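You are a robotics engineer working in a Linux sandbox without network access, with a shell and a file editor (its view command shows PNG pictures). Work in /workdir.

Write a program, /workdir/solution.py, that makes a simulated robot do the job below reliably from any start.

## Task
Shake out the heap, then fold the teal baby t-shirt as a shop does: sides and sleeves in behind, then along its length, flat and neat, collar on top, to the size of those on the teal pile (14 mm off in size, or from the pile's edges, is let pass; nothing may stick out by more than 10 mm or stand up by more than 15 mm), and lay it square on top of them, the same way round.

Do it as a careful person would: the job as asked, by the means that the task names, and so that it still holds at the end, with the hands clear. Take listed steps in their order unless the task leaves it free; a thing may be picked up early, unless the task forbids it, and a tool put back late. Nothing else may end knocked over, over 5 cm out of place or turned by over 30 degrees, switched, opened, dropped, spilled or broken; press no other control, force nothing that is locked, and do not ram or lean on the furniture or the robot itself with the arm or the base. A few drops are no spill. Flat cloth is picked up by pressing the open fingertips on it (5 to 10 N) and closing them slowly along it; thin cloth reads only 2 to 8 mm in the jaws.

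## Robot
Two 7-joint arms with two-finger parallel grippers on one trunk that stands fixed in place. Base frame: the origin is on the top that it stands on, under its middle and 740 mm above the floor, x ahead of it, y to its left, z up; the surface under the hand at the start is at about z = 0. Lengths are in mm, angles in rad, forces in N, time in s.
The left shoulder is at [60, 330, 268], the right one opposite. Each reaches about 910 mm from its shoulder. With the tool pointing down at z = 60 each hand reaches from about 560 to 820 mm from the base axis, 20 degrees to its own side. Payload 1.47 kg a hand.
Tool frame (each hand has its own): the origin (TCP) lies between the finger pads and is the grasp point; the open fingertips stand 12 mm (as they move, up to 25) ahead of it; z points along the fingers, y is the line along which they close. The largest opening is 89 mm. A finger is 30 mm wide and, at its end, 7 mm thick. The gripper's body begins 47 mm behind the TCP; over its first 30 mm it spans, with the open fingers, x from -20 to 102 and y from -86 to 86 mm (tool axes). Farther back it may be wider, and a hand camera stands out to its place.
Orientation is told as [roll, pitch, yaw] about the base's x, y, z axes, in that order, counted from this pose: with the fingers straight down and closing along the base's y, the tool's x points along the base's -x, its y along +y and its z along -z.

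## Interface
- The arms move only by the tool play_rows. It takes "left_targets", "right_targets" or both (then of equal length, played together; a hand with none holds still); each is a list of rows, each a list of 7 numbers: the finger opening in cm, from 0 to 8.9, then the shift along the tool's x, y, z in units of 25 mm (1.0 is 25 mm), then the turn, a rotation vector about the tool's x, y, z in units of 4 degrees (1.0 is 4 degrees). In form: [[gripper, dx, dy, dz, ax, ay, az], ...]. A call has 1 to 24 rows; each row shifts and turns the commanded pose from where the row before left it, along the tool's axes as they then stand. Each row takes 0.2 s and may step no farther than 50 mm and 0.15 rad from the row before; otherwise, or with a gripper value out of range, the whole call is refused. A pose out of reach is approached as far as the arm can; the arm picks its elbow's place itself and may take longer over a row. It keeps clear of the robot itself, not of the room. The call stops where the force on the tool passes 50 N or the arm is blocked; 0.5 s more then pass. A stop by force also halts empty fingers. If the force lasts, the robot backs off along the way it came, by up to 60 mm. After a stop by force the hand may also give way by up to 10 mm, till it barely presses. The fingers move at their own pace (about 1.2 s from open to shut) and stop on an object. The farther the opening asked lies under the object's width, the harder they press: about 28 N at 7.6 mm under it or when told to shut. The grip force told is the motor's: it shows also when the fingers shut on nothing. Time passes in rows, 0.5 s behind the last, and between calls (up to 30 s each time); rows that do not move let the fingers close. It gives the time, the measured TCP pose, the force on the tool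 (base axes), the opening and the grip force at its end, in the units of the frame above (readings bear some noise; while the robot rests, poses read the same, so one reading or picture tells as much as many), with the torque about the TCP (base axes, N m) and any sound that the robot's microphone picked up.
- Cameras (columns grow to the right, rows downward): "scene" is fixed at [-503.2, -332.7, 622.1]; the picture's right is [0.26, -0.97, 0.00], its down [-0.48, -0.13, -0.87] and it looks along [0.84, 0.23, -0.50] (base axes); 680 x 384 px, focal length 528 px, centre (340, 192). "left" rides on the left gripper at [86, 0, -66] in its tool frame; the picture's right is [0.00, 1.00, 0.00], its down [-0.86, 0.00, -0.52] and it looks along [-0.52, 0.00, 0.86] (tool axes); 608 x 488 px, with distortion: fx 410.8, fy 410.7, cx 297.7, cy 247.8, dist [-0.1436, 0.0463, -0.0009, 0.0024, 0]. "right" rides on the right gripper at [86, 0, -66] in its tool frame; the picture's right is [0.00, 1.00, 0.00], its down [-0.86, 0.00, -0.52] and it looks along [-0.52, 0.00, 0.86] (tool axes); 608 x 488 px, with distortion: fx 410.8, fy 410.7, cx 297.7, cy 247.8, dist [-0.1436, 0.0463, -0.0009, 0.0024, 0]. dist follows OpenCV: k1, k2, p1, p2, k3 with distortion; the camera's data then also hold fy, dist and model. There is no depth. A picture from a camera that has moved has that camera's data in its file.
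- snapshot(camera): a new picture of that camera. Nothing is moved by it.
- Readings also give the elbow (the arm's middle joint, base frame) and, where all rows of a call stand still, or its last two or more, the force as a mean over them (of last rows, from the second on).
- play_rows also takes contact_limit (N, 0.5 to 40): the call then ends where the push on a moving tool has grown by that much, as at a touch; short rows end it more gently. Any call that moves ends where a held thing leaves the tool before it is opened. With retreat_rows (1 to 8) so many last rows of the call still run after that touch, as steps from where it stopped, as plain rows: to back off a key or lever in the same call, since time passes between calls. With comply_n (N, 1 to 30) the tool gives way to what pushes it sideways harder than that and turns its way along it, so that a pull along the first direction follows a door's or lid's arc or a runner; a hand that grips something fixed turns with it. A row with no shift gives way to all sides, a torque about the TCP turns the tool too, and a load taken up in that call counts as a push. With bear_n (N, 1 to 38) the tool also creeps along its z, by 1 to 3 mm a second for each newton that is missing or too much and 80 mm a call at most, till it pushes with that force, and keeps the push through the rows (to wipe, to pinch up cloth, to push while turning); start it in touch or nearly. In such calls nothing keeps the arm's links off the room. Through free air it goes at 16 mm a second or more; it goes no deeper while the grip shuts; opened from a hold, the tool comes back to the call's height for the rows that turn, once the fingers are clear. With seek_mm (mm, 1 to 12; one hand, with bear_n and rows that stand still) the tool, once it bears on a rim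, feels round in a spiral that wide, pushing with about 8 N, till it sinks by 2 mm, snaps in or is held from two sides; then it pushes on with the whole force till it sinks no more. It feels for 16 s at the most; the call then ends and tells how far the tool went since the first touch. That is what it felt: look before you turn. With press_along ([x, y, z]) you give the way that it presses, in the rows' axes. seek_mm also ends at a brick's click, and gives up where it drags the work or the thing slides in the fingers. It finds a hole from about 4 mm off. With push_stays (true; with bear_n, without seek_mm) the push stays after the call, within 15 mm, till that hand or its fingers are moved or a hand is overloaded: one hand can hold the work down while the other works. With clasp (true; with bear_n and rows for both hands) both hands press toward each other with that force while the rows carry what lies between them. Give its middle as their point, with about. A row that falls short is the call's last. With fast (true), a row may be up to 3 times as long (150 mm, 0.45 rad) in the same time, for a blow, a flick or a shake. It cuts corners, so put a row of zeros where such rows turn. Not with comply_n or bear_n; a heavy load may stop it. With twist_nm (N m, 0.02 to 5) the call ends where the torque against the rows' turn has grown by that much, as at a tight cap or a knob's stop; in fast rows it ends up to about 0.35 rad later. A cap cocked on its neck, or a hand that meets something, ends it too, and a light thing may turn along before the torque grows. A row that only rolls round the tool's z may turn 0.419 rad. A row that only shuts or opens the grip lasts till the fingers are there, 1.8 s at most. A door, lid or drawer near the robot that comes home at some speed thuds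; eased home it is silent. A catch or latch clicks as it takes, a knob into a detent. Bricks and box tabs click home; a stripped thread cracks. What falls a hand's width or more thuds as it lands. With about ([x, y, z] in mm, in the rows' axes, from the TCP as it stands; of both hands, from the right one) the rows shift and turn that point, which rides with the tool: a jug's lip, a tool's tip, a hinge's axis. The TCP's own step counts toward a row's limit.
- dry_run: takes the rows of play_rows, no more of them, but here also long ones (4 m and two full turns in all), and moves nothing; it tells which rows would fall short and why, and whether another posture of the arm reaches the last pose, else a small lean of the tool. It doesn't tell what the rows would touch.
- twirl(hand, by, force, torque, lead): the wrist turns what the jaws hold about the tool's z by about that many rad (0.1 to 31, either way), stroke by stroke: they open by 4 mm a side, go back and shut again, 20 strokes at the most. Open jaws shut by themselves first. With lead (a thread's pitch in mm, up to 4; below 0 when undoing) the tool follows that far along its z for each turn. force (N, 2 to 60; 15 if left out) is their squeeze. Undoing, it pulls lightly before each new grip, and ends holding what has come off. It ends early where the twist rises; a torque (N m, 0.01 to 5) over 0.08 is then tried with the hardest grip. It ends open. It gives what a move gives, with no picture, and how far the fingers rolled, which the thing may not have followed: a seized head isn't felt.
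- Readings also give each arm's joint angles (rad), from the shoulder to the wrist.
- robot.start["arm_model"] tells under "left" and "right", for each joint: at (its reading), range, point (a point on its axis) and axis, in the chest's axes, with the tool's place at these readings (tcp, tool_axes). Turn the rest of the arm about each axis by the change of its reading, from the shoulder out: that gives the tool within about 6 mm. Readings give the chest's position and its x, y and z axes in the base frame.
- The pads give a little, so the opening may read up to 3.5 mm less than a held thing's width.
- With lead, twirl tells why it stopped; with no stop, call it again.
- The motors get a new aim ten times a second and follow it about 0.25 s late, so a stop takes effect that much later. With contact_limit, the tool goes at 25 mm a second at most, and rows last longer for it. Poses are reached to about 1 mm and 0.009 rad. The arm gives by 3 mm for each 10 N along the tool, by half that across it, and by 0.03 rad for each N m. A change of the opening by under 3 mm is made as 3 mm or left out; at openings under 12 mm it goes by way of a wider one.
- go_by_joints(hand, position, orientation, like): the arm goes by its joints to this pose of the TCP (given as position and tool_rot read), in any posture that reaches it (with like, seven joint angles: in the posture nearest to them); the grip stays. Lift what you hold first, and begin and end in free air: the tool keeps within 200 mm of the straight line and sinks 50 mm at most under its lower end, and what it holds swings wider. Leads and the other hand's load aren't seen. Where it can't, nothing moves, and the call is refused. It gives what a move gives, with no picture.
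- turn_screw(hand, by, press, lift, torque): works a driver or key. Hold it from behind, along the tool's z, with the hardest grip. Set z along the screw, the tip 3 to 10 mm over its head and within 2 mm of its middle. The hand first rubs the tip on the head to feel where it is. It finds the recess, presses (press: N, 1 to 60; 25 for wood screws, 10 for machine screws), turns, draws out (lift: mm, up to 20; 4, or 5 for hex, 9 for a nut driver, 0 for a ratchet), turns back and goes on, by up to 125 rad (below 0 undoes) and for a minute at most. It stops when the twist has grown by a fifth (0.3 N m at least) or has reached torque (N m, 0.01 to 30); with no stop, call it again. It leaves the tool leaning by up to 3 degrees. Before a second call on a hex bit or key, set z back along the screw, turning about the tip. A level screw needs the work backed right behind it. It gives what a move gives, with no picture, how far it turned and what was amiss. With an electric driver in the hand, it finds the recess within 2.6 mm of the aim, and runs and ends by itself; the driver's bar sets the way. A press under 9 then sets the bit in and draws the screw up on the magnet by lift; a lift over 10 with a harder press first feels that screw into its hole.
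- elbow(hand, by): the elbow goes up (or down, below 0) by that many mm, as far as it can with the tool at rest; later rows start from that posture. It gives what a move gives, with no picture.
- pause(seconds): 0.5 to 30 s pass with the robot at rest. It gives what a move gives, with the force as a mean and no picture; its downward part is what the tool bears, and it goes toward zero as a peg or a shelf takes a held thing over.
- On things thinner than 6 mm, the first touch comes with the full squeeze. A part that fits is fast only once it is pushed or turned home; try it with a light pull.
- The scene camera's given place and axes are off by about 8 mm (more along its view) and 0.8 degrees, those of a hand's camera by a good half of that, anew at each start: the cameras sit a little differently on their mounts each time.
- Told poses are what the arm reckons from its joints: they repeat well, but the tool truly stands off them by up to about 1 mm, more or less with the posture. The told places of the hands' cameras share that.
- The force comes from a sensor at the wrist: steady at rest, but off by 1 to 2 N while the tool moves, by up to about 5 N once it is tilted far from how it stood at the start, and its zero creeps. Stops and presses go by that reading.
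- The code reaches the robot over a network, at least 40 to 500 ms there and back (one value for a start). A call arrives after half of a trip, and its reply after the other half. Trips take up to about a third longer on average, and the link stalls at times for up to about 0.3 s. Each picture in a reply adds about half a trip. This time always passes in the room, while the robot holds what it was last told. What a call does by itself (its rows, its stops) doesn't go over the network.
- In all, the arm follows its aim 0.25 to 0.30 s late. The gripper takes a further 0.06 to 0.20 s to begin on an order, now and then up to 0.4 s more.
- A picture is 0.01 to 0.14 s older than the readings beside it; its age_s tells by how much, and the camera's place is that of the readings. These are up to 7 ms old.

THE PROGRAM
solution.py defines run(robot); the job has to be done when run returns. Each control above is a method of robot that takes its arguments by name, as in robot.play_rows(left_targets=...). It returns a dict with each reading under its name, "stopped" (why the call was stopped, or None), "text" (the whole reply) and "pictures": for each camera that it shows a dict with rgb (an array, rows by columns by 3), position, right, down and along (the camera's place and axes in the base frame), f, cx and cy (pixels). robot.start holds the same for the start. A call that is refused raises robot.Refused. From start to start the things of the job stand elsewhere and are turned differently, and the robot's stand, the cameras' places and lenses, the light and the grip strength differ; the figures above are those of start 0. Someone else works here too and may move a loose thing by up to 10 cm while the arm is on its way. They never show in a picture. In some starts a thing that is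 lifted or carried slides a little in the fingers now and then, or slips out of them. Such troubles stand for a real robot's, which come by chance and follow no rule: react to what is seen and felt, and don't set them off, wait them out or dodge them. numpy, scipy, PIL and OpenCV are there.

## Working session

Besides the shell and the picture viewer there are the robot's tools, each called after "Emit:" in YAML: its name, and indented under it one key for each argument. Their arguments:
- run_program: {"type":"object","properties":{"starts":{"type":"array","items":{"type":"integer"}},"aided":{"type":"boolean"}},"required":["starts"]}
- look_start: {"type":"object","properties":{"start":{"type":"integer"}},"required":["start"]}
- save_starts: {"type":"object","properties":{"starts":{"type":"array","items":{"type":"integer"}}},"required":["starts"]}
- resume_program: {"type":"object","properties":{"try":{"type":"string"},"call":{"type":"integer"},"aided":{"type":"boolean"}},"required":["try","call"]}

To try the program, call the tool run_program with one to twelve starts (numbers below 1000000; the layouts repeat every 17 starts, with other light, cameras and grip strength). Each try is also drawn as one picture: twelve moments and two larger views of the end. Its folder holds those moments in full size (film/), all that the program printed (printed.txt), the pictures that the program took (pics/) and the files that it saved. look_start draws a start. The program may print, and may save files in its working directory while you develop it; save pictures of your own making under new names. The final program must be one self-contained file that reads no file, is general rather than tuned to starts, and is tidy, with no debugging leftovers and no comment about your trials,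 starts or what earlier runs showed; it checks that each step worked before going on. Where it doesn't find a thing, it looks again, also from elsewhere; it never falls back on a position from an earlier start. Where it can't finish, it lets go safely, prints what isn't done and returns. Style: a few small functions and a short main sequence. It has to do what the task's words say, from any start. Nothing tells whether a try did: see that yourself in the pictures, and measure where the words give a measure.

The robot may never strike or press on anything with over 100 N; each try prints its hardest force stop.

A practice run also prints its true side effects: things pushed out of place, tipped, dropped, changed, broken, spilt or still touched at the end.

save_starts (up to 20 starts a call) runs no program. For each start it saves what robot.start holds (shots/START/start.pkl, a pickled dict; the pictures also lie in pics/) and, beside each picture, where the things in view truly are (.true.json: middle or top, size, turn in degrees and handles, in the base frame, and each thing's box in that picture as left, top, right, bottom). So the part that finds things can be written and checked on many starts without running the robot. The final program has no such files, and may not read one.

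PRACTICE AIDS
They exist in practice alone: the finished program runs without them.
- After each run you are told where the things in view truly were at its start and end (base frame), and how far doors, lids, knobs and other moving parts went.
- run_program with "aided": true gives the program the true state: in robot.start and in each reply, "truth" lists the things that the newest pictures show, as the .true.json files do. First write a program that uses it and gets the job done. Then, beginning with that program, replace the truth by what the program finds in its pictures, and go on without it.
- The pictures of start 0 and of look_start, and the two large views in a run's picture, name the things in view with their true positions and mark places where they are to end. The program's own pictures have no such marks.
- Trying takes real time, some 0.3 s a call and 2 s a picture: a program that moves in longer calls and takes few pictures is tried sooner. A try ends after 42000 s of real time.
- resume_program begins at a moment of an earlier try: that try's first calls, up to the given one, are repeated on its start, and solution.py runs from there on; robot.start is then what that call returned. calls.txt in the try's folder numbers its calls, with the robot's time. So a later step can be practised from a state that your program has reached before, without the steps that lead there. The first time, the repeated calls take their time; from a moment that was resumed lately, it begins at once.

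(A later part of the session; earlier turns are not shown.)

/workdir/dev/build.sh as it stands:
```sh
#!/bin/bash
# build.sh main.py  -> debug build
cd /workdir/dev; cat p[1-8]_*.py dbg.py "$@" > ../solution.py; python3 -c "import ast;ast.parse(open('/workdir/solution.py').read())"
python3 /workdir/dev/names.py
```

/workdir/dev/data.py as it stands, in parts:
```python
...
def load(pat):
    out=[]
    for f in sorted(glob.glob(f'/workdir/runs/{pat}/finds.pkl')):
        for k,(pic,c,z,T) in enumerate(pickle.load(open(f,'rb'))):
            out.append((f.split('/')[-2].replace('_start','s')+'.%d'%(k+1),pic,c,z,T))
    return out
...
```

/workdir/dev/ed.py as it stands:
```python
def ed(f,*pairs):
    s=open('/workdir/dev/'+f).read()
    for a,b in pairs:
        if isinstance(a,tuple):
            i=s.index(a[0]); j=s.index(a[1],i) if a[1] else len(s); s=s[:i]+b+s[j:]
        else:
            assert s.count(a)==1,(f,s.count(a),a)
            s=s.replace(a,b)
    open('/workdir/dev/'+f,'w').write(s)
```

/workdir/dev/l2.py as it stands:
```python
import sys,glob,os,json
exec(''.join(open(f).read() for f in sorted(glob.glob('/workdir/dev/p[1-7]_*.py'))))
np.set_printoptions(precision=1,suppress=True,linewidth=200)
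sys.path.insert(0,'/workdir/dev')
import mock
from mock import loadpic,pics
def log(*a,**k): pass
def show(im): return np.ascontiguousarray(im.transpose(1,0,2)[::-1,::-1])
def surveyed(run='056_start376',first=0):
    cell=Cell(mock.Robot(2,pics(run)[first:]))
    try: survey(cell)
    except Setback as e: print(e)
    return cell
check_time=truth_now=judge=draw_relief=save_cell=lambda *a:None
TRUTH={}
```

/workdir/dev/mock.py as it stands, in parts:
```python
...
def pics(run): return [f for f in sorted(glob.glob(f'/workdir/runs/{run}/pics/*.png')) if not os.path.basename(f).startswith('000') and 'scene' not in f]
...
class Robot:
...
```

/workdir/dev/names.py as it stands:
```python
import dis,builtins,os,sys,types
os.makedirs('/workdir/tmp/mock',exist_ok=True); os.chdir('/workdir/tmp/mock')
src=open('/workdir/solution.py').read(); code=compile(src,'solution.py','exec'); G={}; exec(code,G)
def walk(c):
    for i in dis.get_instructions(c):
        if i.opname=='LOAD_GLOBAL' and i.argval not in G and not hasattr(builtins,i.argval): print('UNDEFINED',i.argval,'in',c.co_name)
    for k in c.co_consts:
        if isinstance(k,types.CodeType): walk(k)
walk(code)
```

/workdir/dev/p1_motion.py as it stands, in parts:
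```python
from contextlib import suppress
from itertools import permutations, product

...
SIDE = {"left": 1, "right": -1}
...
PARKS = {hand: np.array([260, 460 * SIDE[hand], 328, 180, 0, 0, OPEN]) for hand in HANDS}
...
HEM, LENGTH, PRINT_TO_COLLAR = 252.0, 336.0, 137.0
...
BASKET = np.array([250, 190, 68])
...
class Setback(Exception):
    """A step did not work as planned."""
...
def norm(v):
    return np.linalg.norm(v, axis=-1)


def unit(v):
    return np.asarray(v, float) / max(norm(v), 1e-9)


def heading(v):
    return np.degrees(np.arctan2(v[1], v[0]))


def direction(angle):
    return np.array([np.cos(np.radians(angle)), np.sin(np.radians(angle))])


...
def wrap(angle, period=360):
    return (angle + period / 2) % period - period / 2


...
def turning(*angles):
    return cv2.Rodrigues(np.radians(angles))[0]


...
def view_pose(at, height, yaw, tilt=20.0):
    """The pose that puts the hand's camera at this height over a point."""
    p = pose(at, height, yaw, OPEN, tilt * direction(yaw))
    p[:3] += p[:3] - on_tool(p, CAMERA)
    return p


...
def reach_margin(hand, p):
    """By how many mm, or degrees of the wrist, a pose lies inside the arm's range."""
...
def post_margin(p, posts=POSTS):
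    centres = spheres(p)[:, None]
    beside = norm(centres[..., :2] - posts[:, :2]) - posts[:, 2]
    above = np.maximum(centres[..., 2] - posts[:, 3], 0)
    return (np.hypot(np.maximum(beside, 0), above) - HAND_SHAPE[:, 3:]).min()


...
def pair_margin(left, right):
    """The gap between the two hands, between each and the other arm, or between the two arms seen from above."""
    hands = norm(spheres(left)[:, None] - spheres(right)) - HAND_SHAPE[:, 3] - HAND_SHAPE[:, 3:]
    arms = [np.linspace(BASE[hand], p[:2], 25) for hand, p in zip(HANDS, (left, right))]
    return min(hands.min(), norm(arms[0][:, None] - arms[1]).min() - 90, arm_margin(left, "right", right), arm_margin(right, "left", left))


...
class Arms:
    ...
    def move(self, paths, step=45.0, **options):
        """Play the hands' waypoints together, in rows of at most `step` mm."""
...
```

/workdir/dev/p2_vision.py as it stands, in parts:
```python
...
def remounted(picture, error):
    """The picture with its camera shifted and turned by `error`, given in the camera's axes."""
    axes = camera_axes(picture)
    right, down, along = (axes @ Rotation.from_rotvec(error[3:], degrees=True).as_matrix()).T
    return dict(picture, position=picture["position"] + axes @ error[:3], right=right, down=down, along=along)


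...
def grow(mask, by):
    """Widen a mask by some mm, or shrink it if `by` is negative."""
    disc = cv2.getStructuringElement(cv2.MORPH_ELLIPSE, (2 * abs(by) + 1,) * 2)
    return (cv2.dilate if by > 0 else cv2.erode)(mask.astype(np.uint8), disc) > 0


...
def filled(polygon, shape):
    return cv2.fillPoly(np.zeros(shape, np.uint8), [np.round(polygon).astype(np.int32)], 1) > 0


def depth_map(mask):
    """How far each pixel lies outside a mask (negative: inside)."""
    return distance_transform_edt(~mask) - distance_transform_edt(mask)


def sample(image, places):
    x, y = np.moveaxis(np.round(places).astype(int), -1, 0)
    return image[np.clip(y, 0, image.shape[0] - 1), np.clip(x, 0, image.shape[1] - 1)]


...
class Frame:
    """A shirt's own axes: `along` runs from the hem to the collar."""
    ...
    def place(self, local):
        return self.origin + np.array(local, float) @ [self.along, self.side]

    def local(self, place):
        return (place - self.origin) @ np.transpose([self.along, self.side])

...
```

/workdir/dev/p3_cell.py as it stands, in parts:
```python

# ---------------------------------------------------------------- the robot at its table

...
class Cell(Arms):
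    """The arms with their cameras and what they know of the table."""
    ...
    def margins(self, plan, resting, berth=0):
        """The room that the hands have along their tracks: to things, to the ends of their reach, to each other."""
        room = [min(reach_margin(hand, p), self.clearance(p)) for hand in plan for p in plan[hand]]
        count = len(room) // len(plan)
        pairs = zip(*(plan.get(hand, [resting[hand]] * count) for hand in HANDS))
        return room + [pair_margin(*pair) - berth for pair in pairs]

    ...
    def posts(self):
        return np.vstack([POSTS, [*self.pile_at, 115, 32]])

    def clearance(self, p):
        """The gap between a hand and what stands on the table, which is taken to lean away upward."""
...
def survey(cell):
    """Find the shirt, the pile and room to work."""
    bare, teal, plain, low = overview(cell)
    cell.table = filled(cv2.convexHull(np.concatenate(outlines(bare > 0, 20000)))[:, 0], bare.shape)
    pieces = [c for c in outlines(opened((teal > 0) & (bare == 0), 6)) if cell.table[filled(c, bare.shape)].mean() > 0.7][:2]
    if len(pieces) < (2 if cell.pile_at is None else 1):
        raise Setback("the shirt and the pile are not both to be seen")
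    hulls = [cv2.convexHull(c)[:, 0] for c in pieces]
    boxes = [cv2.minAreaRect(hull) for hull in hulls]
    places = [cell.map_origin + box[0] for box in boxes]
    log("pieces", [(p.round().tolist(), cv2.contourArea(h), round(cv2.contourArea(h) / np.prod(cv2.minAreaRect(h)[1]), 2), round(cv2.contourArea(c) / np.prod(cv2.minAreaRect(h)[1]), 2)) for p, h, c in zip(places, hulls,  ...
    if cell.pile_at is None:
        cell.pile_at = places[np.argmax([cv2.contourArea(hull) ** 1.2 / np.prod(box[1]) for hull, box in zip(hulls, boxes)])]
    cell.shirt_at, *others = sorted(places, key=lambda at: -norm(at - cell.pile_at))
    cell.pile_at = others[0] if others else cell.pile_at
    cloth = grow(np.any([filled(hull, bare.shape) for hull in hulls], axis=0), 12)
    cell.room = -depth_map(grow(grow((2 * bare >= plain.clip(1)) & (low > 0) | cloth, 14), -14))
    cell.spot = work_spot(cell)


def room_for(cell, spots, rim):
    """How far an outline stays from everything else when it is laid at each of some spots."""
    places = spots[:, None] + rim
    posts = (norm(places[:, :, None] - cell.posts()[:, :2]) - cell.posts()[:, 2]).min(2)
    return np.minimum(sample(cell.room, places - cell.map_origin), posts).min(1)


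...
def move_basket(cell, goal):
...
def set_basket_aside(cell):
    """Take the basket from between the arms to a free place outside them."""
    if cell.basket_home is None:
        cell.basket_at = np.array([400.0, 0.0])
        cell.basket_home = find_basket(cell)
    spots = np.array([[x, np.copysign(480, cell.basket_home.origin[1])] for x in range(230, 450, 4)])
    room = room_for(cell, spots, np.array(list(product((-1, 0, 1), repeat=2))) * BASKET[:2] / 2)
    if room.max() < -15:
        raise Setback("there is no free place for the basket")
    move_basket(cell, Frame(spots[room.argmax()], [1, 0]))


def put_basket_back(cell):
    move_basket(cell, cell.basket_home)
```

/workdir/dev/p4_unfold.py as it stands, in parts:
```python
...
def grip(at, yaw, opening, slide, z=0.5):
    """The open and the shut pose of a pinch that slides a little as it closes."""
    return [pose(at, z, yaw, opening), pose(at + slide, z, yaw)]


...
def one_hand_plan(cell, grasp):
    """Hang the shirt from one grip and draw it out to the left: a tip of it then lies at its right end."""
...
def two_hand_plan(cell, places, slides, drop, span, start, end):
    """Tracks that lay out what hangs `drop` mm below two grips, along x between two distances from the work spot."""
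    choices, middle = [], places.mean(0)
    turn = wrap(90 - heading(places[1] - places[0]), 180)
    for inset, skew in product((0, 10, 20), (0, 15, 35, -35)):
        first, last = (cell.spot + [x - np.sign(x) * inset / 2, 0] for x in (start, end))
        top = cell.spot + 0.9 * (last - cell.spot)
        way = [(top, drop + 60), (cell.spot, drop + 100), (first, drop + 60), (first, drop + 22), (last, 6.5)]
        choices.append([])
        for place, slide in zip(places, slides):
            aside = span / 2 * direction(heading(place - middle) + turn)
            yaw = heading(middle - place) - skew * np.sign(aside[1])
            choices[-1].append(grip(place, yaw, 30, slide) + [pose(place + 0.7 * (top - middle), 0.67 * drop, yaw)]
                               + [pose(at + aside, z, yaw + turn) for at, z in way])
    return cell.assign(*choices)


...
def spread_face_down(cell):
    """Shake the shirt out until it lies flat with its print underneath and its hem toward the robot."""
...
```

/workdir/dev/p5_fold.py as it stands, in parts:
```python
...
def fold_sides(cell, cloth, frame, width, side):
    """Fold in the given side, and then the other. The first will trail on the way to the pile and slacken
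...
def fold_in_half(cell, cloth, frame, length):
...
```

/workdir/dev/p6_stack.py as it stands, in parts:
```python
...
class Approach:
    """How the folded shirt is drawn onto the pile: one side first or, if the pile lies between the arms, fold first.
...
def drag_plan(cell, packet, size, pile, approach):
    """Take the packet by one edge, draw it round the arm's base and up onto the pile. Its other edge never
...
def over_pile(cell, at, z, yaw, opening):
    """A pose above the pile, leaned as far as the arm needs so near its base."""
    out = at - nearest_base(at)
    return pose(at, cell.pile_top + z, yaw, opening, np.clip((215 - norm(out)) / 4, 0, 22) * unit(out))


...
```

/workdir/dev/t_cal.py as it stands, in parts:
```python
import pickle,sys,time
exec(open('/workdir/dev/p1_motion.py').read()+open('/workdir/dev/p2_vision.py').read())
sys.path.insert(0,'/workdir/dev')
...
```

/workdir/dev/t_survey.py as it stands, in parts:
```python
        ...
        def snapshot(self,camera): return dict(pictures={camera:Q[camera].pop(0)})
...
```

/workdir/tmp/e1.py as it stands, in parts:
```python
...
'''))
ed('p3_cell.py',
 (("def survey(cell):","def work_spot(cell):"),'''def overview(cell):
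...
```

```bash
cd /workdir; grep -n "spot" dev/p[4-7]_*.py dev/dbg.py | cut -c1-190
```

```text
dev/p4_unfold.py:31:    cell.shirt_at = cell.spot
dev/p4_unfold.py:37:    start, end = cell.spot - [0, 165], cell.spot + [0, 185]
dev/p4_unfold.py:38:    lift = grasp + [pose(at, z + 75, yaw), pose(at + 45 * unit(cell.spot - at), 275 + 3 * z, yaw)]
dev/p4_unfold.py:39:    choices = [[lift + [pose(over, z, turned) for over, z in ((cell.spot, 415), (start, 375), (start, 340), (end, 10))]]
dev/p4_unfold.py:60:    """Tracks that lay out what hangs `drop` mm below two grips, along x between two distances from the work spot."""
dev/p4_unfold.py:64:        first, last = (cell.spot + [x - np.sign(x) * inset / 2, 0] for x in (start, end))
dev/p4_unfold.py:65:        top = cell.spot + 0.9 * (last - cell.spot)
dev/p4_unfold.py:66:        way = [(top, drop + 60), (cell.spot, drop + 100), (first, drop + 60), (first, drop + 22), (last, 6.5)]
dev/p5_fold.py:107:        slide(cell, grasp, Frame(grasp.origin - (frame.origin[0] - cell.spot[0] + 194) * frame.along, frame.along), 36)
dev/p6_stack.py:24:        self.side = np.sign(pile.side @ (pile.origin - cell.spot))
dev/p6_stack.py:26:            self.stage, self.angle, self.axis = Frame(cell.spot - [15, 20], [1, 0]), 90 * self.side, 1
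dev/p7_main.py:7:    if cell.spot is None:
dev/p7_main.py:10:    if cell.spot is None:
dev/p7_main.py:12:    log("survey", cell.shirt_at, cell.pile_at, cell.spot)
dev/dbg.py:139:    pickle.dump(dict(mount=cell.mount, table=cell.table, room=cell.room.astype(np.float16), spot=cell.spot, pile_at=cell.pile_at), open("cell.pkl", "wb"))
```

```bash
cd /workdir; PYTHONPATH=/workdir/dev python3 - <<'EOF'
from ed import ed
ed('p4_unfold.py',
 ('cell.shirt_at = cell.spot\n','cell.shirt_at = cell.spot.origin\n'),
 ('    start, end = cell.spot - [0, 165], cell.spot + [0, 185]\n','    middle, start, end = cell.spot.place([[0, 0], [0, -165], [0, 185]])\n'),
 ('unit(cell.spot - at)','unit(middle - at)'),
 ('((cell.spot, 415),','((middle, 415),'),
 ('two grips, along x between two distances from the work spot','two grips, between two distances along the work spot'),
 ('wrap(90 - heading(places[1] - places[0]), 180)','wrap(heading(cell.spot.side) - heading(places[1] - places[0]), 180)'),
 ('(cell.spot + [x - np.sign(x) * inset / 2, 0] for','(cell.spot.place([x - np.sign(x) * inset / 2, 0]) for'),
 ('top = cell.spot + 0.9 * (last - cell.spot)','top = 0.1 * cell.spot.origin + 0.9 * last'),
 ('(cell.spot, drop + 100)','(cell.spot.origin, drop + 100)'))
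ed('p5_fold.py',('(frame.origin[0] - cell.spot[0] + 194)','(cell.spot.local(frame.origin)[0] + 194)'))
ed('p6_stack.py',('(pile.origin - cell.spot))','(pile.origin - cell.spot.origin))'),('Frame(cell.spot - [15, 20], [1, 0])','Frame(cell.spot.origin - [15, 20], [1, 0])'))
ed('p7_main.py',('cell.pile_at, cell.spot)','cell.pile_at, cell.spot.origin, heading(cell.spot.along))'))
ed('dbg.py',('spot=cell.spot,','spot=(cell.spot.origin,cell.spot.along),'))
EOF
cat > dev/t_spot2.py <<'EOF'
exec(open('/workdir/dev/l2.py').read())
import pickle
M=[]
def log(*a):
    if a[0]=='WAY': M.append(a[1]+';')
room=pickle.load(open('/workdir/tmp/room2.pkl','rb')).astype(float)
Cell.travel=lambda s,g:s.move({**PARKS,**g},step=80)
_as=Cell.assign
def assign(s,*c,need=-8):
    plan=_as(s,*c,need=-999); m=s.margins(plan,PARKS); i=int(np.argmin(m)); n=len(next(iter(plan.values())))
    if i>=n*len(plan): why='pair%d'%(i%n)
    else:
        h=list(plan)[i//n]; p=plan[h][i%n]; why=h[0]+str(i%n)+('reach' if reach_margin(h,p)==m[i] else 'post' if post_margin(p,s.posts())==m[i] else 'room')
    M.append('%.0f'%m[i]+('(%s)'%why if m[i]<3 else '')); return plan
Cell.assign=assign
for run in sys.argv[2:]:
  f='/workdir/tmp/sv_%s.pkl'%run
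  if not os.path.exists(f):
      c0=surveyed(run); pickle.dump({k:getattr(c0,k) for k in ('mount','table','spot','shirt_at')},open(f,'wb'))
  S=pickle.load(open(f,'rb'))
  for spot in eval(sys.argv[1]):
    M.clear(); cell=Cell(mock.Robot(0,pics(run)[12:])); cell.__dict__.update(S)
    cell.spot=Frame(spot[:2],direction(spot[2])); cell.room=room; cell.pile_at=np.array([52.,-174]); cell.table=np.ones_like(cell.table); R=turning(0,0,spot[2])
    k=[0]
    def picture(hand):
        f=cell.robot.files[0]; p=remounted(cell.robot.snapshot(hand)['pictures'][hand],cell.mount['left' if 'left' in f else 'right']); k[0]+=1
        if k[0]==1: p['position']=p['position']+[-50,250,0]; return p
        p['position']=R@(p['position']-[*S['spot'].origin,0])+[*spot[:2],0]
        for a in ('right','down','along'): p[a]=R@p[a]
        return p
    cell.picture=picture; cell.shirt_at=S['shirt_at']+[-50,250]
    try:
        cloth,frame=spread_face_down(cell); M.append('| sides'); s=fold_sides(cell,cloth,frame,152,-1); M.append('| half'); fold_in_half(cell,*s)
    except Setback as e: M.append(str(e))
    print(run[-3:],spot,*M[:30],flush=True)
EOF
S="(285,45,10),(275,50,10),(290,35,8),(280,45,15),(270,60,15),(295,35,14)"; for r in "054_start375 054_start378 056_start398" "054_start383 054_start377"; do python3 dev/t_spot2.py $S $r & done | sort -s -k2,4; wait
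```

```text
Traceback (most recent call last):
  File "/workdir/dev/t_spot2.py", line 33, in <module>
    cloth,frame=spread_face_down(cell); M.append('| sides'); s=fold_sides(cell,cloth,frame,152,-1); M.append('| half'); fold_in_half(cell,*s)
                ~~~~~~~~~~~~~~~~^^^^^^
  File "<string>", line 967, in spread_face_down
  File "<string>", line 653, in find_shirt
  File "<string>", line 645, in find
  File "<string>", line 640, in look
  File "/workdir/dev/t_spot2.py", line 28, in picture
    p['position']=R@(p['position']-[*S['spot'].origin,0])+[*spot[:2],0]
                                     ^^^^^^^^^^^^^^^^
AttributeError: 'numpy.ndarray' object has no attribute 'origin'
Traceback (most recent call last):
  File "/workdir/dev/t_spot2.py", line 33, in <module>
    cloth,frame=spread_face_down(cell); M.append('| sides'); s=fold_sides(cell,cloth,frame,152,-1); M.append('| half'); fold_in_half(cell,*s)
                ~~~~~~~~~~~~~~~~^^^^^^
  File "<string>", line 967, in spread_face_down
  File "<string>", line 653, in find_shirt
  File "<string>", line 645, in find
  File "<string>", line 640, in look
  File "/workdir/dev/t_spot2.py", line 28, in picture
    p['position']=R@(p['position']-[*S['spot'].origin,0])+[*spot[:2],0]
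                                     ^^^^^^^^^^^^^^^^
AttributeError: 'numpy.ndarray' object has no attribute 'origin'
```

```bash
cd /workdir; sed -i "s/\*S\['spot'\].origin,0/256,0,0/" dev/t_spot2.py; S="(285,45,10),(275,50,10),(290,35,8),(280,45,15),(270,60,15),(295,35,14)"; for r in "054_start375 054_start378 056_start398" "054_start383 054_start377"; do python3 dev/t_spot2.py $S $r & done | sort -s -k2,4; wait
```

```text
375 (270, 60, 15) -3(l7reach) one tip; 5 two tips; 23 collar; | sides 31 13 | half 2(pair6)
383 (270, 60, 15) -3(l7reach) one tip; 7 two tips; 24 collar; | sides 21 1(r0reach) | half 2(pair6)
377 (270, 60, 15) -3(l7reach) one tip; 7 two tips; 10 collar; -1(r7post) hem; | sides 27 -6(l9post) | half 2(pair6)
378 (270, 60, 15) -3(l7reach) one tip; 10 two tips; 14 collar; -1(r0post) hem; | sides 10 -9(l0reach) | half -12(l0room)
398 (270, 60, 15) -3(l7reach) one tip; 11 two tips; 13 collar; 8 hem; | sides 25 -8(l0reach) | half 2(pair6)
383 (275, 50, 10) 17 one tip; 10 two tips; 12 collar; | sides 13 6 | half -1(l0room)
375 (275, 50, 10) 17 one tip; 10 two tips; 11 collar; | sides 25 13 | half -7(l0room)
377 (275, 50, 10) 17 one tip; 11 two tips; 14 collar; -2(r7post) hem; | sides 20 1(l9post) | half -13(l0room)
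378 (275, 50, 10) 17 one tip; 10 two tips; 14 collar; -2(r7post) hem; | sides 20 -4(r0reach) | half 2(pair6)
398 (275, 50, 10) 17 one tip; 11 two tips; -4(l9room) collar; 2(r7post) hem; | sides 19 -0(pair6) | half -9(l0room)
383 (280, 45, 15) 14 one tip; 16 two tips; 21 collar; | sides 25 13 | half 2(pair6)
375 (280, 45, 15) 14 one tip; 10 two tips; 16 collar; | sides 34 15 | half -5(l0room)
377 (280, 45, 15) 14 one tip; 14 two tips; 16 collar; -2(r7post) hem; | sides 28 2(pair6) | half -3(l0room)
378 (280, 45, 15) 14 one tip; 14 two tips; 10 collar; -3(r0post) hem; | sides 11 -6(r9post) | half 1(l0room)
398 (280, 45, 15) 14 one tip; 8 two tips; 8 collar; 8 hem; | sides 26 6 | half -5(l0room)
383 (285, 45, 10) 14 one tip; 15 two tips; 13 collar; | sides 20 13 | half 2(l0room)
375 (285, 45, 10) 14 one tip; 11 two tips; 15 collar; | sides 30 21 | half -3(l0room)
377 (285, 45, 10) 14 one tip; 16 two tips; 7 collar; 2(r7post) hem; | sides 25 4 | half -12(l0room)
378 (285, 45, 10) 14 one tip; 8 two tips; 12 collar; -2(r7post) hem; | sides 25 -1(l9post) | half 2(pair6)
398 (285, 45, 10) 14 one tip; 8 two tips; -12(l9room) collar; 7 hem; | sides 24 5 | half -5(l0room)
375 (290, 35, 8) 22 one tip; 17 two tips; 12 collar; | sides 26 12 | half 2(pair6)
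383 (290, 35, 8) 22 one tip; 16 two tips; 13 collar; | sides 18 12 | half 2(pair6)
377 (290, 35, 8) 22 one tip; 15 two tips; 8 collar; -1(r7post) hem; | sides 23 7 | half 2(pair6)
378 (290, 35, 8) 22 one tip; 21 two tips; 9 collar; -1(r0post) hem; | sides 22 -0(l0room) | half 2(pair6)
398 (290, 35, 8) 22 one tip; 24 two tips; -1(l9room) collar; 4 hem; | sides 22 8 | half 2(pair6)
375 (295, 35, 14) 12 one tip; 11 two tips; 17 collar; | sides 28 21 | half -1(l0room)
383 (295, 35, 14) 12 one tip; 12 two tips; 12 collar; | sides 30 15 | half 2(pair6)
378 (295, 35, 14) 12 one tip; 11 two tips; 15 collar; 1(r0post) hem; | sides 18 1(pair5) | half 2(pair6)
377 (295, 35, 14) 12 one tip; 12 two tips; 11 collar; 3 hem; | sides 18 12 | half -10(l0room)
398 (295, 35, 14) 12 one tip; 12 two tips; -9(l9room) collar; 10 hem; | sides 16 16 | half -3(l0room)
```

```bash
cd /workdir; PYTHONPATH=/workdir/dev python3 - <<'EOF'
from ed import ed
ed('p3_cell.py',
 (('def room_for(','# ------'),'''def room_for(cell, spot, outline):
    """How far an outline, laid out in a frame, stays from everything else."""
    places, posts = spot.place(outline), cell.posts()
    return min(sample(cell.room, places - cell.map_origin).min(), (norm(places[:, None] - posts[:, :2]) - posts[:, 2]).min())


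def work_spot(cell):
    """The best place between the arms for the spread shirt and the hands at its sleeves, if there is one."""
    half = np.vstack([np.linspace(a, b, 12) for a, b in pairwise([[0, 0], [0, 126], [245, 205], [LENGTH, 205], [LENGTH, 0]])])
    outline = np.vstack([half, half * [1, -1]]) - [LENGTH / 2, 0]
    spots = [Frame(at, direction(turn)) for *at, turn in product(range(200, 330, 2), range(-100, 101, 5), (0, 10, -10))]
    best = max(spots, key=lambda s: min(room_for(cell, s, outline), 25) - 0.2 * abs(s.origin[1]) - abs(heading(s.along)))
    return best if room_for(cell, best, outline) > -25 else None


'''),
 (('    spots = np.array([[x, np.copysign','def put_basket_back'),'''    outline = np.array(list(product((-1, 0, 1), repeat=2))) * BASKET[:2] / 2
    spots = [Frame([x, np.copysign(480, cell.basket_home.origin[1])], [1, 0]) for x in range(230, 450, 4)]
    best = max(spots, key=lambda spot: room_for(cell, spot, outline))
    if room_for(cell, best, outline) < -15:
        raise Setback("there is no free place for the basket")
    move_basket(cell, best)


'''))
ed('p1_motion.py',('import permutations, product','import pairwise, permutations, product'))
EOF
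python3 --version; python3 - <<'EOF'
exec(open('/workdir/dev/l2.py').read())
import pickle,time
half = np.vstack([np.linspace(a, b, 12) for a, b in pairwise([[0, 0], [0, 126], [245, 205], [LENGTH, 205], [LENGTH, 0]])]); outline = np.vstack([half, half * [1, -1]]) - [LENGTH / 2, 0]
def rep(c):
    t=time.time(); s=work_spot(c); print(s and (s.origin,heading(s.along),room_for(c,s,outline)),round(time.time()-t,1))
for run in ('056_start379','056_start387','054_start380','054_start386','054_start385','054_start374'): rep(surveyed(run))
c2=surveyed(); rep(c2); print(max(room_for(c2,Frame(at, direction(turn)),outline) for *at, turn in product(range(200, 330, 4), range(-100, 101, 5), (0, 10, -10))))
c2.room=pickle.load(open('/workdir/tmp/room2.pkl','rb')).astype(float); rep(c2)
EOF
```

```text
Python 3.13.15
(array([254.,   0.]), np.float64(0.0), np.float64(6.0)) 0.5
(array([256.,   0.]), np.float64(0.0), np.float64(8.0)) 0.5
(array([256.,   0.]), np.float64(0.0), np.float64(8.0)) 0.5
(array([256.,   0.]), np.float64(0.0), np.float64(8.0)) 0.5
(array([256.,   0.]), np.float64(0.0), np.float64(8.0)) 0.5
(array([256.,   0.]), np.float64(0.0), np.float64(8.0)) 0.5
None 0.5
-49.0
(array([306.,   5.]), np.float64(0.0), np.float64(-2.828125)) 0.5
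```

```bash
cd /workdir; sed -i 's/\[245, 205\], \[LENGTH, 205\]/[245, 235], [LENGTH, 235]/; s/- abs(heading(s.along)))/- 0.4 * abs(heading(s.along)))/' dev/p3_cell.py; python3 - <<'EOF'
exec(open('/workdir/dev/l2.py').read())
import pickle,time
def rep(c):
    t=time.time(); s=work_spot(c); print(s and (s.origin,heading(s.along)),round(time.time()-t,1)); return s
for run in ('056_start379','056_start387','054_start380','054_start386','054_start385','054_start374'): rep(surveyed(run))
c=surveyed(); rep(c)
c.room=pickle.load(open('/workdir/tmp/room2.pkl','rb')).astype(float); c.spot=rep(c)
c.pile_at=np.array([52.,-174]); rep(c); c.pile_top=38; pile=Frame(c.pile_at,direction(11)); A=Approach(c,pile)
log=print
for off,t in (((0,0),0),((-15,20),10),((15,-15),-10),((10,40),0)):
    plan=drag_plan(c,Frame(A.stage.origin+off,direction(11+t)),np.array([171,158]),pile,A)
if plan:
  for h,tr in plan.items():
    for p in tr: print(h,p,round(reach_margin(h,p)),round(c.clearance(p)))
for at,hh,tilt in (((52,-174),330,20),((52,-174),380,20),((52,-174),400,20),((77,-129),335,24),((77,-219),335,24),((77,-219),353,24),((74,147),520,20),((273,-131),330,20),((246,-480),520,20),((400,0),520,20)):
    hand='left' if at[1]>-100 else 'right'
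    print(at,hh,[(turn,round(reach_margin(hand,p)),round(c.clearance(p))) for turn in (0,-30,-60,-90,30,60) for p in [view_pose(at,hh,180+turn*SIDE[hand],tilt)]])
def log(*a): pass
print([[bool(c.assign([[over_pile(c,pile.place([a,s]),45,11,20)]],need=3)) for s in (70,35,0,-35,-70)] for a in (75,40,0,-40,-75)])
EOF
```

```text
(array([254.,   0.]), np.float64(0.0)) 0.5
(array([256.,  -5.]), np.float64(0.0)) 0.5
(array([256.,   0.]), np.float64(0.0)) 0.5
(array([256.,   0.]), np.float64(0.0)) 0.4
(array([256.,  -5.]), np.float64(0.0)) 0.4
(array([256.,  -5.]), np.float64(0.0)) 0.5
None 0.4
(array([238.,  75.]), np.float64(10.0)) 0.4
(array([234.,  85.]), np.float64(10.0)) 0.4
  assign least -27 {'right': [201.0, -145.0, 8.0, 281.0]}
  assign least -27 {'right': [189.0, -137.0, 9.0, 291.0]}
  assign least -27 {'right': [214.0, -147.0, 8.0, 271.0]}
  assign least -27 {'right': [211.0, -105.0, 8.0, 281.0]}
(52, -174) 330 [(0, 99, 43), (-30, 83, -9), (-60, 68, -24), (-90, 77, -42), (30, 69, 31), (60, 22, 1)]
(52, -174) 380 [(0, 99, 45), (-30, 126, -1), (-60, 118, -8), (-90, 125, -23), (30, 69, 31), (60, 22, 1)]
(52, -174) 400 [(0, 99, 52), (-30, 126, 16), (-60, 138, 7), (-90, 144, -4), (30, 69, 31), (60, 22, 1)]
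(77, -129) 335 [(0, 58, 16), (-30, 82, 24), (-60, 63, 4), (-90, 64, -16), (30, 37, 2), (60, 29, -45)]
(77, -219) 335 [(0, 86, -8), (-30, 67, -27), (-60, 63, -55), (-90, -8, -55), (30, 82, 24), (60, 37, 24)]
(77, -219) 353 [(0, 102, -8), (-30, 85, -27), (-60, 81, -55), (-90, -8, -55), (30, 82, 30), (60, 37, 30)]
(74, 147) 520 [(0, 73, 34), (-30, 101, 85), (-60, 124, 103), (-90, 139, 98), (30, 48, 15), (60, 36, -25)]
(273, -131) 330 [(0, 109, 106), (-30, 83, 75), (-60, 85, 78), (-90, 114, 107), (30, 156, 114), (60, 116, 145)]
(246, -480) 520 [(0, 37, 149), (-30, 86, 161), (-60, 120, 191), (-90, 67, 220), (30, 81, 137), (60, 241, 140)]
(400, 0) 520 [(0, 187, 210), (-30, 198, 232), (-60, 210, 258), (-90, 219, 296), (30, 164, 232), (60, 121, 258)]
[[True, True, True, True, True], [True, True, True, True, True], [True, True, True, True, True], [True, True, True, True, True], [True, True, True, True, True]]
```

```bash
cd /workdir; sed -i 's/range(-100, 101, 5), (0, 10, -10)/(0, 20, -20, 40, -40), (0, 10, -10)/' dev/p3_cell.py; python3 - <<'EOF'
exec(open('/workdir/dev/l2.py').read())
import pickle,time
def rep(c):
    t=time.time(); s=work_spot(c); print(s and (s.origin,heading(s.along)),round(time.time()-t,1)); return s
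for run in ('056_start387','054_start385','054_start374'): rep(surveyed(run))
c=surveyed(); rep(c)
c.room=pickle.load(open('/workdir/tmp/room2.pkl','rb')).astype(float); c.spot=rep(c)
c.pile_at=np.array([52.,-174]); rep(c); c.pile_top=38; pile=Frame(c.pile_at,direction(11)); A=Approach(c,pile)
_as=Cell.assign; Cell.assign=lambda s,*a,need=0:_as(s,*a,need=-999)
plan=drag_plan(c,A.stage,np.array([171,158]),pile,A)
for h,tr in plan.items():
    for p in tr: print(h,p,round(reach_margin(h,p)),round(c.clearance(p)),round(post_margin(p,c.posts())),round(pair_margin(PARKS['left'],p)))
EOF
```

```text
(array([254.,   0.]), np.float64(0.0)) 0.1
(array([256.,   0.]), np.float64(0.0)) 0.1
(array([256.,   0.]), np.float64(0.0)) 0.1
None 0.1
(array([270.,   0.]), np.float64(-10.0)) 0.1
None 0.1
right [ 200.7 -145.1    8.5  281.   -15.7    7.1   44. ] 17 11 11 276
right [ 222.3 -140.9    2.5  281.   -14.9    3.2    0. ] 13 20 20 282
right [ 202.7 -144.7   36.4  281.   -13.3    5.6    0. ] 18 24 24 266
right [ 191.5 -146.9   58.6  281.   -13.3    5.6    0. ] 19 35 35 257
right [ 180.3 -149.1   80.1  281.   -12.5    1.6    0. ] 10 53 53 254
right [ 168.4 -147.3  101.7  281.   -11.8   -2.3    0. ] 9 73 73 249
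right [ 156.5 -145.5  115.   281.   -11.8   -2.3    0. ] 17 70 70 242
right [ 144.6 -143.8  115.   281.   -11.8   -2.3    0. ] 17 67 67 238
right [ 132.6 -142.   115.   281.   -11.8   -2.3    0. ] 17 61 61 234
right [ 120.7 -140.3  115.   281.   -11.8   -2.3    0. ] 18 50 50 231
right [ 113.4 -162.1  125.   281.   -11.8   -2.3    0. ] 12 42 42 247
right [  69.2 -170.7  128.   281.   -13.7   -2.7    0. ] 13 32 32 250
right [  39.7 -176.4  128.   281.   -19.6   -3.8    0. ] 17 38 38 256
right [   9.3 -182.3   97.   281.   -27.5   -5.3    0. ] 20 28 54 281
right [ -16.2 -187.3   52.   281.   -34.4   -6.7    0. ] 45 -27 20 316
```

```bash
cd /workdir; PYTHONPATH=/workdir/dev python3 - <<'EOF'
from ed import ed
ed('p3_cell.py',
 ('[245, 235], [LENGTH, 235], [LENGTH, 0]','[245, 230], [298, 114], [LENGTH, 45]'),
 ('''    cell.room = -depth_map(grow(grow((2 * bare >= plain.clip(1)) & (low > 0) | cloth, 14), -14))
''','''    behind = np.arange(bare.shape[1]) + cell.map_origin[0] < 0
    cell.room = -depth_map(grow(grow((2 * bare >= plain.clip(1)) & (low > 0) | cloth | behind, 14), -14))
'''))
EOF
python3 - <<'EOF'
exec(open('/workdir/dev/l2.py').read())
import pickle,time
def rep(c):
    t=time.time(); s=work_spot(c); print(s and (s.origin,heading(s.along)),round(time.time()-t,1)); return s
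for run in ('056_start387','054_start385','054_start374'): rep(surveyed(run))
c=cell=surveyed(); rep(c); free=cell.room>0
def rect(c,h): return filled(np.array([[-1,-1],[1,-1],[1,1],[-1,1]])*h+c-cell.map_origin,free.shape)
cell.room=-depth_map((free|rect(np.array([420,-90]),[150,108]))&~rect(np.array([250,-480]),[125,95])); pickle.dump(cell.room.astype(np.float16),open('/workdir/tmp/room2.pkl','wb'))
c.spot=rep(c)
c.pile_at=np.array([52.,-174]); rep(c); c.pile_top=38; pile=Frame(c.pile_at,direction(11)); A=Approach(c,pile)
log=print
plan=drag_plan(c,A.stage,np.array([171,158]),pile,A)
for at in ((52,-174),(60,-150),(70,-135)): one_hand_plan(c, grip(np.array(at), 90, 44, np.array([8, 0]), 42))
EOF
```

```text
(array([256.,   0.]), np.float64(0.0)) 0.1
(array([256.,   0.]), np.float64(0.0)) 0.1
(array([256.,   0.]), np.float64(0.0)) 0.1
None 0.1
(array([294.,  40.]), np.float64(10.0)) 0.1
(array([310.,  20.]), np.float64(10.0)) 0.1
  assign least 9 {'right': [201.0, -145.0, 8.0, 281.0]}
  assign least -9 {'right': [52.0, -174.0, 43.0, 270.0]}
  assign least -9 {'right': [52.0, -174.0, 43.0, 270.0]}
  assign least -2 {'right': [60.0, -150.0, 43.0, 270.0]}
  assign least -1 {'right': [70.0, -135.0, 43.0, 270.0]}
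```

```bash
cd /workdir; echo "UNTIL = 750" > dev/m18.py; dev/build.sh m18.py
```

```text
(no output)
```

Emit:
run_program:
  starts: [393,410,427,444]
  aided: true

```text
start 393: the program ran to its end; ended at 777 s after 334 calls; force stops 1, the hardest at 75 N; side effects: cloth basket was pushed out of place; picture: runs/057_start393/film.png
truly, at the start (base frame, mm): teal baby t-shirt middle [83.0, 144.0, 32.0], its own corners (two of the hem, then the upper outer ends) [[36.0, 108.0, 2.0], [69.0, 121.0, 2.0], [165.0, 93.0, 5.0], [47.0, 217.0, 6.0]], the middle of its top edge [167.0, 189.0, 8.0], 23% lying open; box leaflet middle [487.0, 430.0, 133.0], turned -90.0 degrees; small wicker basket middle [413.0, -100.0, 35.0], turned -90.0 degrees; purple washcloth middle [419.0, -109.0, 28.0], its own corners [[429.0, -101.0, 11.0], [513.0, -73.0, 19.0], [518.0, -52.0, 27.0], [309.0, -48.0, 27.0]], 25% lying open
truly, at the end (base frame, mm): teal baby t-shirt middle [287.0, 39.0, 6.0], its own corners (two of the hem, then the upper outer ends) [[153.0, -102.0, 2.0], [115.0, 141.0, 8.0], [331.0, 245.0, 4.0], [396.0, -144.0, 12.0]], the middle of its top edge [282.0, 33.0, 6.0], 70% lying open; purple washcloth middle [256.0, -489.0, 28.0], its own corners [[266.0, -480.0, 11.0], [350.0, -451.0, 19.0], [354.0, -430.0, 26.0], [147.0, -429.0, 21.0]], 26% lying open; small wicker basket middle [250.0, -481.0, 35.0], turned -90.0 degrees; filler leaflet middle [487.0, -420.0, 133.0], turned -90.0 degrees
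This attempt is given up: stopped in row 9 (right hand): the force on the tool passed its limit at 75 N (the readings are from after the stop); the commanded pose is now the measured one.
real 2707

start 410: the program ran to its end; ended at 761 s after 336 calls; force stops 0; side effects: cloth basket was pushed out of place; picture: runs/057_start410/film.png
truly, at the start (base frame, mm): teal baby t-shirt middle [83.0, 144.0, 32.0], its own corners (two of the hem, then the upper outer ends) [[36.0, 108.0, 2.0], [69.0, 121.0, 2.0], [165.0, 93.0, 5.0], [47.0, 217.0, 6.0]], the middle of its top edge [167.0, 189.0, 8.0], 23% lying open; box leaflet middle [487.0, 430.0, 133.0], turned -90.0 degrees; small wicker basket middle [413.0, -100.0, 35.0], turned -90.0 degrees; purple washcloth middle [419.0, -109.0, 28.0], its own corners [[429.0, -101.0, 11.0], [513.0, -73.0, 19.0], [518.0, -52.0, 27.0], [309.0, -48.0, 27.0]], 25% lying open
truly, at the end (base frame, mm): teal baby t-shirt middle [300.0, 21.0, 6.0], its own corners (two of the hem, then the upper outer ends) [[354.0, 243.0, 8.0], [251.0, 43.0, 2.0], [424.0, -173.0, 14.0], [130.0, 102.0, 8.0]], the middle of its top edge [227.0, -90.0, 2.0], 70% lying open; purple washcloth middle [254.0, -488.0, 28.0], its own corners [[264.0, -479.0, 11.0], [348.0, -450.0, 19.0], [352.0, -428.0, 29.0], [145.0, -429.0, 20.0]], 26% lying open; small wicker basket middle [248.0, -480.0, 35.0], turned -90.0 degrees; filler leaflet middle [487.0, -420.0, 133.0], turned -90.0 degrees
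This attempt is given up: the right hand fell short by 54 mm.
real 2516

start 427: the program ran to its end; ended at 787 s after 333 calls; force stops 0; side effects: cloth basket was pushed out of place; picture: runs/057_start427/film.png
truly, at the start (base frame, mm): teal baby t-shirt middle [83.0, 144.0, 32.0], its own corners (two of the hem, then the upper outer ends) [[36.0, 108.0, 2.0], [69.0, 121.0, 2.0], [165.0, 93.0, 5.0], [47.0, 217.0, 6.0]], the middle of its top edge [167.0, 189.0, 8.0], 23% lying open; box leaflet middle [487.0, 430.0, 133.0], turned -90.0 degrees; small wicker basket middle [413.0, -100.0, 35.0], turned -90.0 degrees; purple washcloth middle [419.0, -109.0, 28.0], its own corners [[429.0, -101.0, 11.0], [513.0, -73.0, 19.0], [518.0, -52.0, 27.0], [309.0, -48.0, 27.0]], 25% lying open
truly, at the end (base frame, mm): teal baby t-shirt middle [33.0, -167.0, 51.0], its own corners (two of the hem, then the upper outer ends) [[113.0, -107.0, 53.0], [132.0, -180.0, 53.0], [50.0, -149.0, 52.0], [12.0, -114.0, 49.0]], the middle of its top edge [98.0, -137.0, 50.0], 31% lying open; folded baby t-shirt middle [52.0, -175.0, 30.0], turned -79.0 degrees; folded baby t-shirt middle [60.0, -163.0, 10.0], turned -81.0 degrees; box leaflet middle [493.0, 434.0, 133.0], turned -89.0 degrees; small wicker basket middle [249.0, -481.0, 35.0], turned -89.0 degrees; purple washcloth middle [255.0, -489.0, 28.0], its own corners [[265.0, -480.0, 11.0], [348.0, -448.0, 20.0], [354.0, -428.0, 28.0], [147.0, -432.0, 20.0]], 26% lying open
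truly, parts that move: pink gift box back wall turns from 90 (shut) to 0 (open) degrees: -0 at the start, -0 to -0 on the way, -0 at the end
This attempt is given up: the right hand fell short by 47 mm.
This attempt is given up: there is no room to lift the shirt.
This attempt is given up: there is no room to lift the shirt.
This attempt is given up: there is no room to lift the shirt.
This attempt is given up: there is no room to lift the shirt.
real 2060

start 444: the program ran to its end; ended at 581 s after 227 calls; force stops 1, the hardest at 136 N; side effects: cloth basket was pushed out of place; picture: runs/057_start444/film.png
truly, at the start (base frame, mm): teal baby t-shirt middle [83.0, 144.0, 32.0], its own corners (two of the hem, then the upper outer ends) [[36.0, 108.0, 2.0], [69.0, 121.0, 2.0], [166.0, 93.0, 5.0], [48.0, 217.0, 6.0]], the middle of its top edge [167.0, 189.0, 8.0], 23% lying open; box leaflet middle [487.0, 430.0, 133.0], turned -90.0 degrees; small wicker basket middle [413.0, -100.0, 35.0], turned -90.0 degrees; purple washcloth middle [419.0, -109.0, 28.0], its own corners [[429.0, -101.0, 11.0], [513.0, -73.0, 19.0], [518.0, -52.0, 27.0], [309.0, -48.0, 27.0]], 25% lying open
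truly, at the end (base frame, mm): teal baby t-shirt middle [317.0, 40.0, 5.0], its own corners (two of the hem, then the upper outer ends) [[172.0, -110.0, 2.0], [124.0, 136.0, 7.0], [383.0, 199.0, 1.0], [396.0, -59.0, 1.0]], the middle of its top edge [469.0, 60.0, 3.0], 91% lying open; purple washcloth middle [255.0, -488.0, 28.0], its own corners [[265.0, -479.0, 11.0], [348.0, -447.0, 20.0], [353.0, -426.0, 28.0], [146.0, -432.0, 20.0]], 26% lying open; small wicker basket middle [248.0, -481.0, 35.0], turned -89.0 degrees; filler leaflet middle [487.0, -420.0, 133.0], turned -90.0 degrees
This attempt is given up: stopped (left hand): the force on the tool passed its limit at 136 N (the readings are from after the stop); the commanded pose is now the measured one.
real 1827
```

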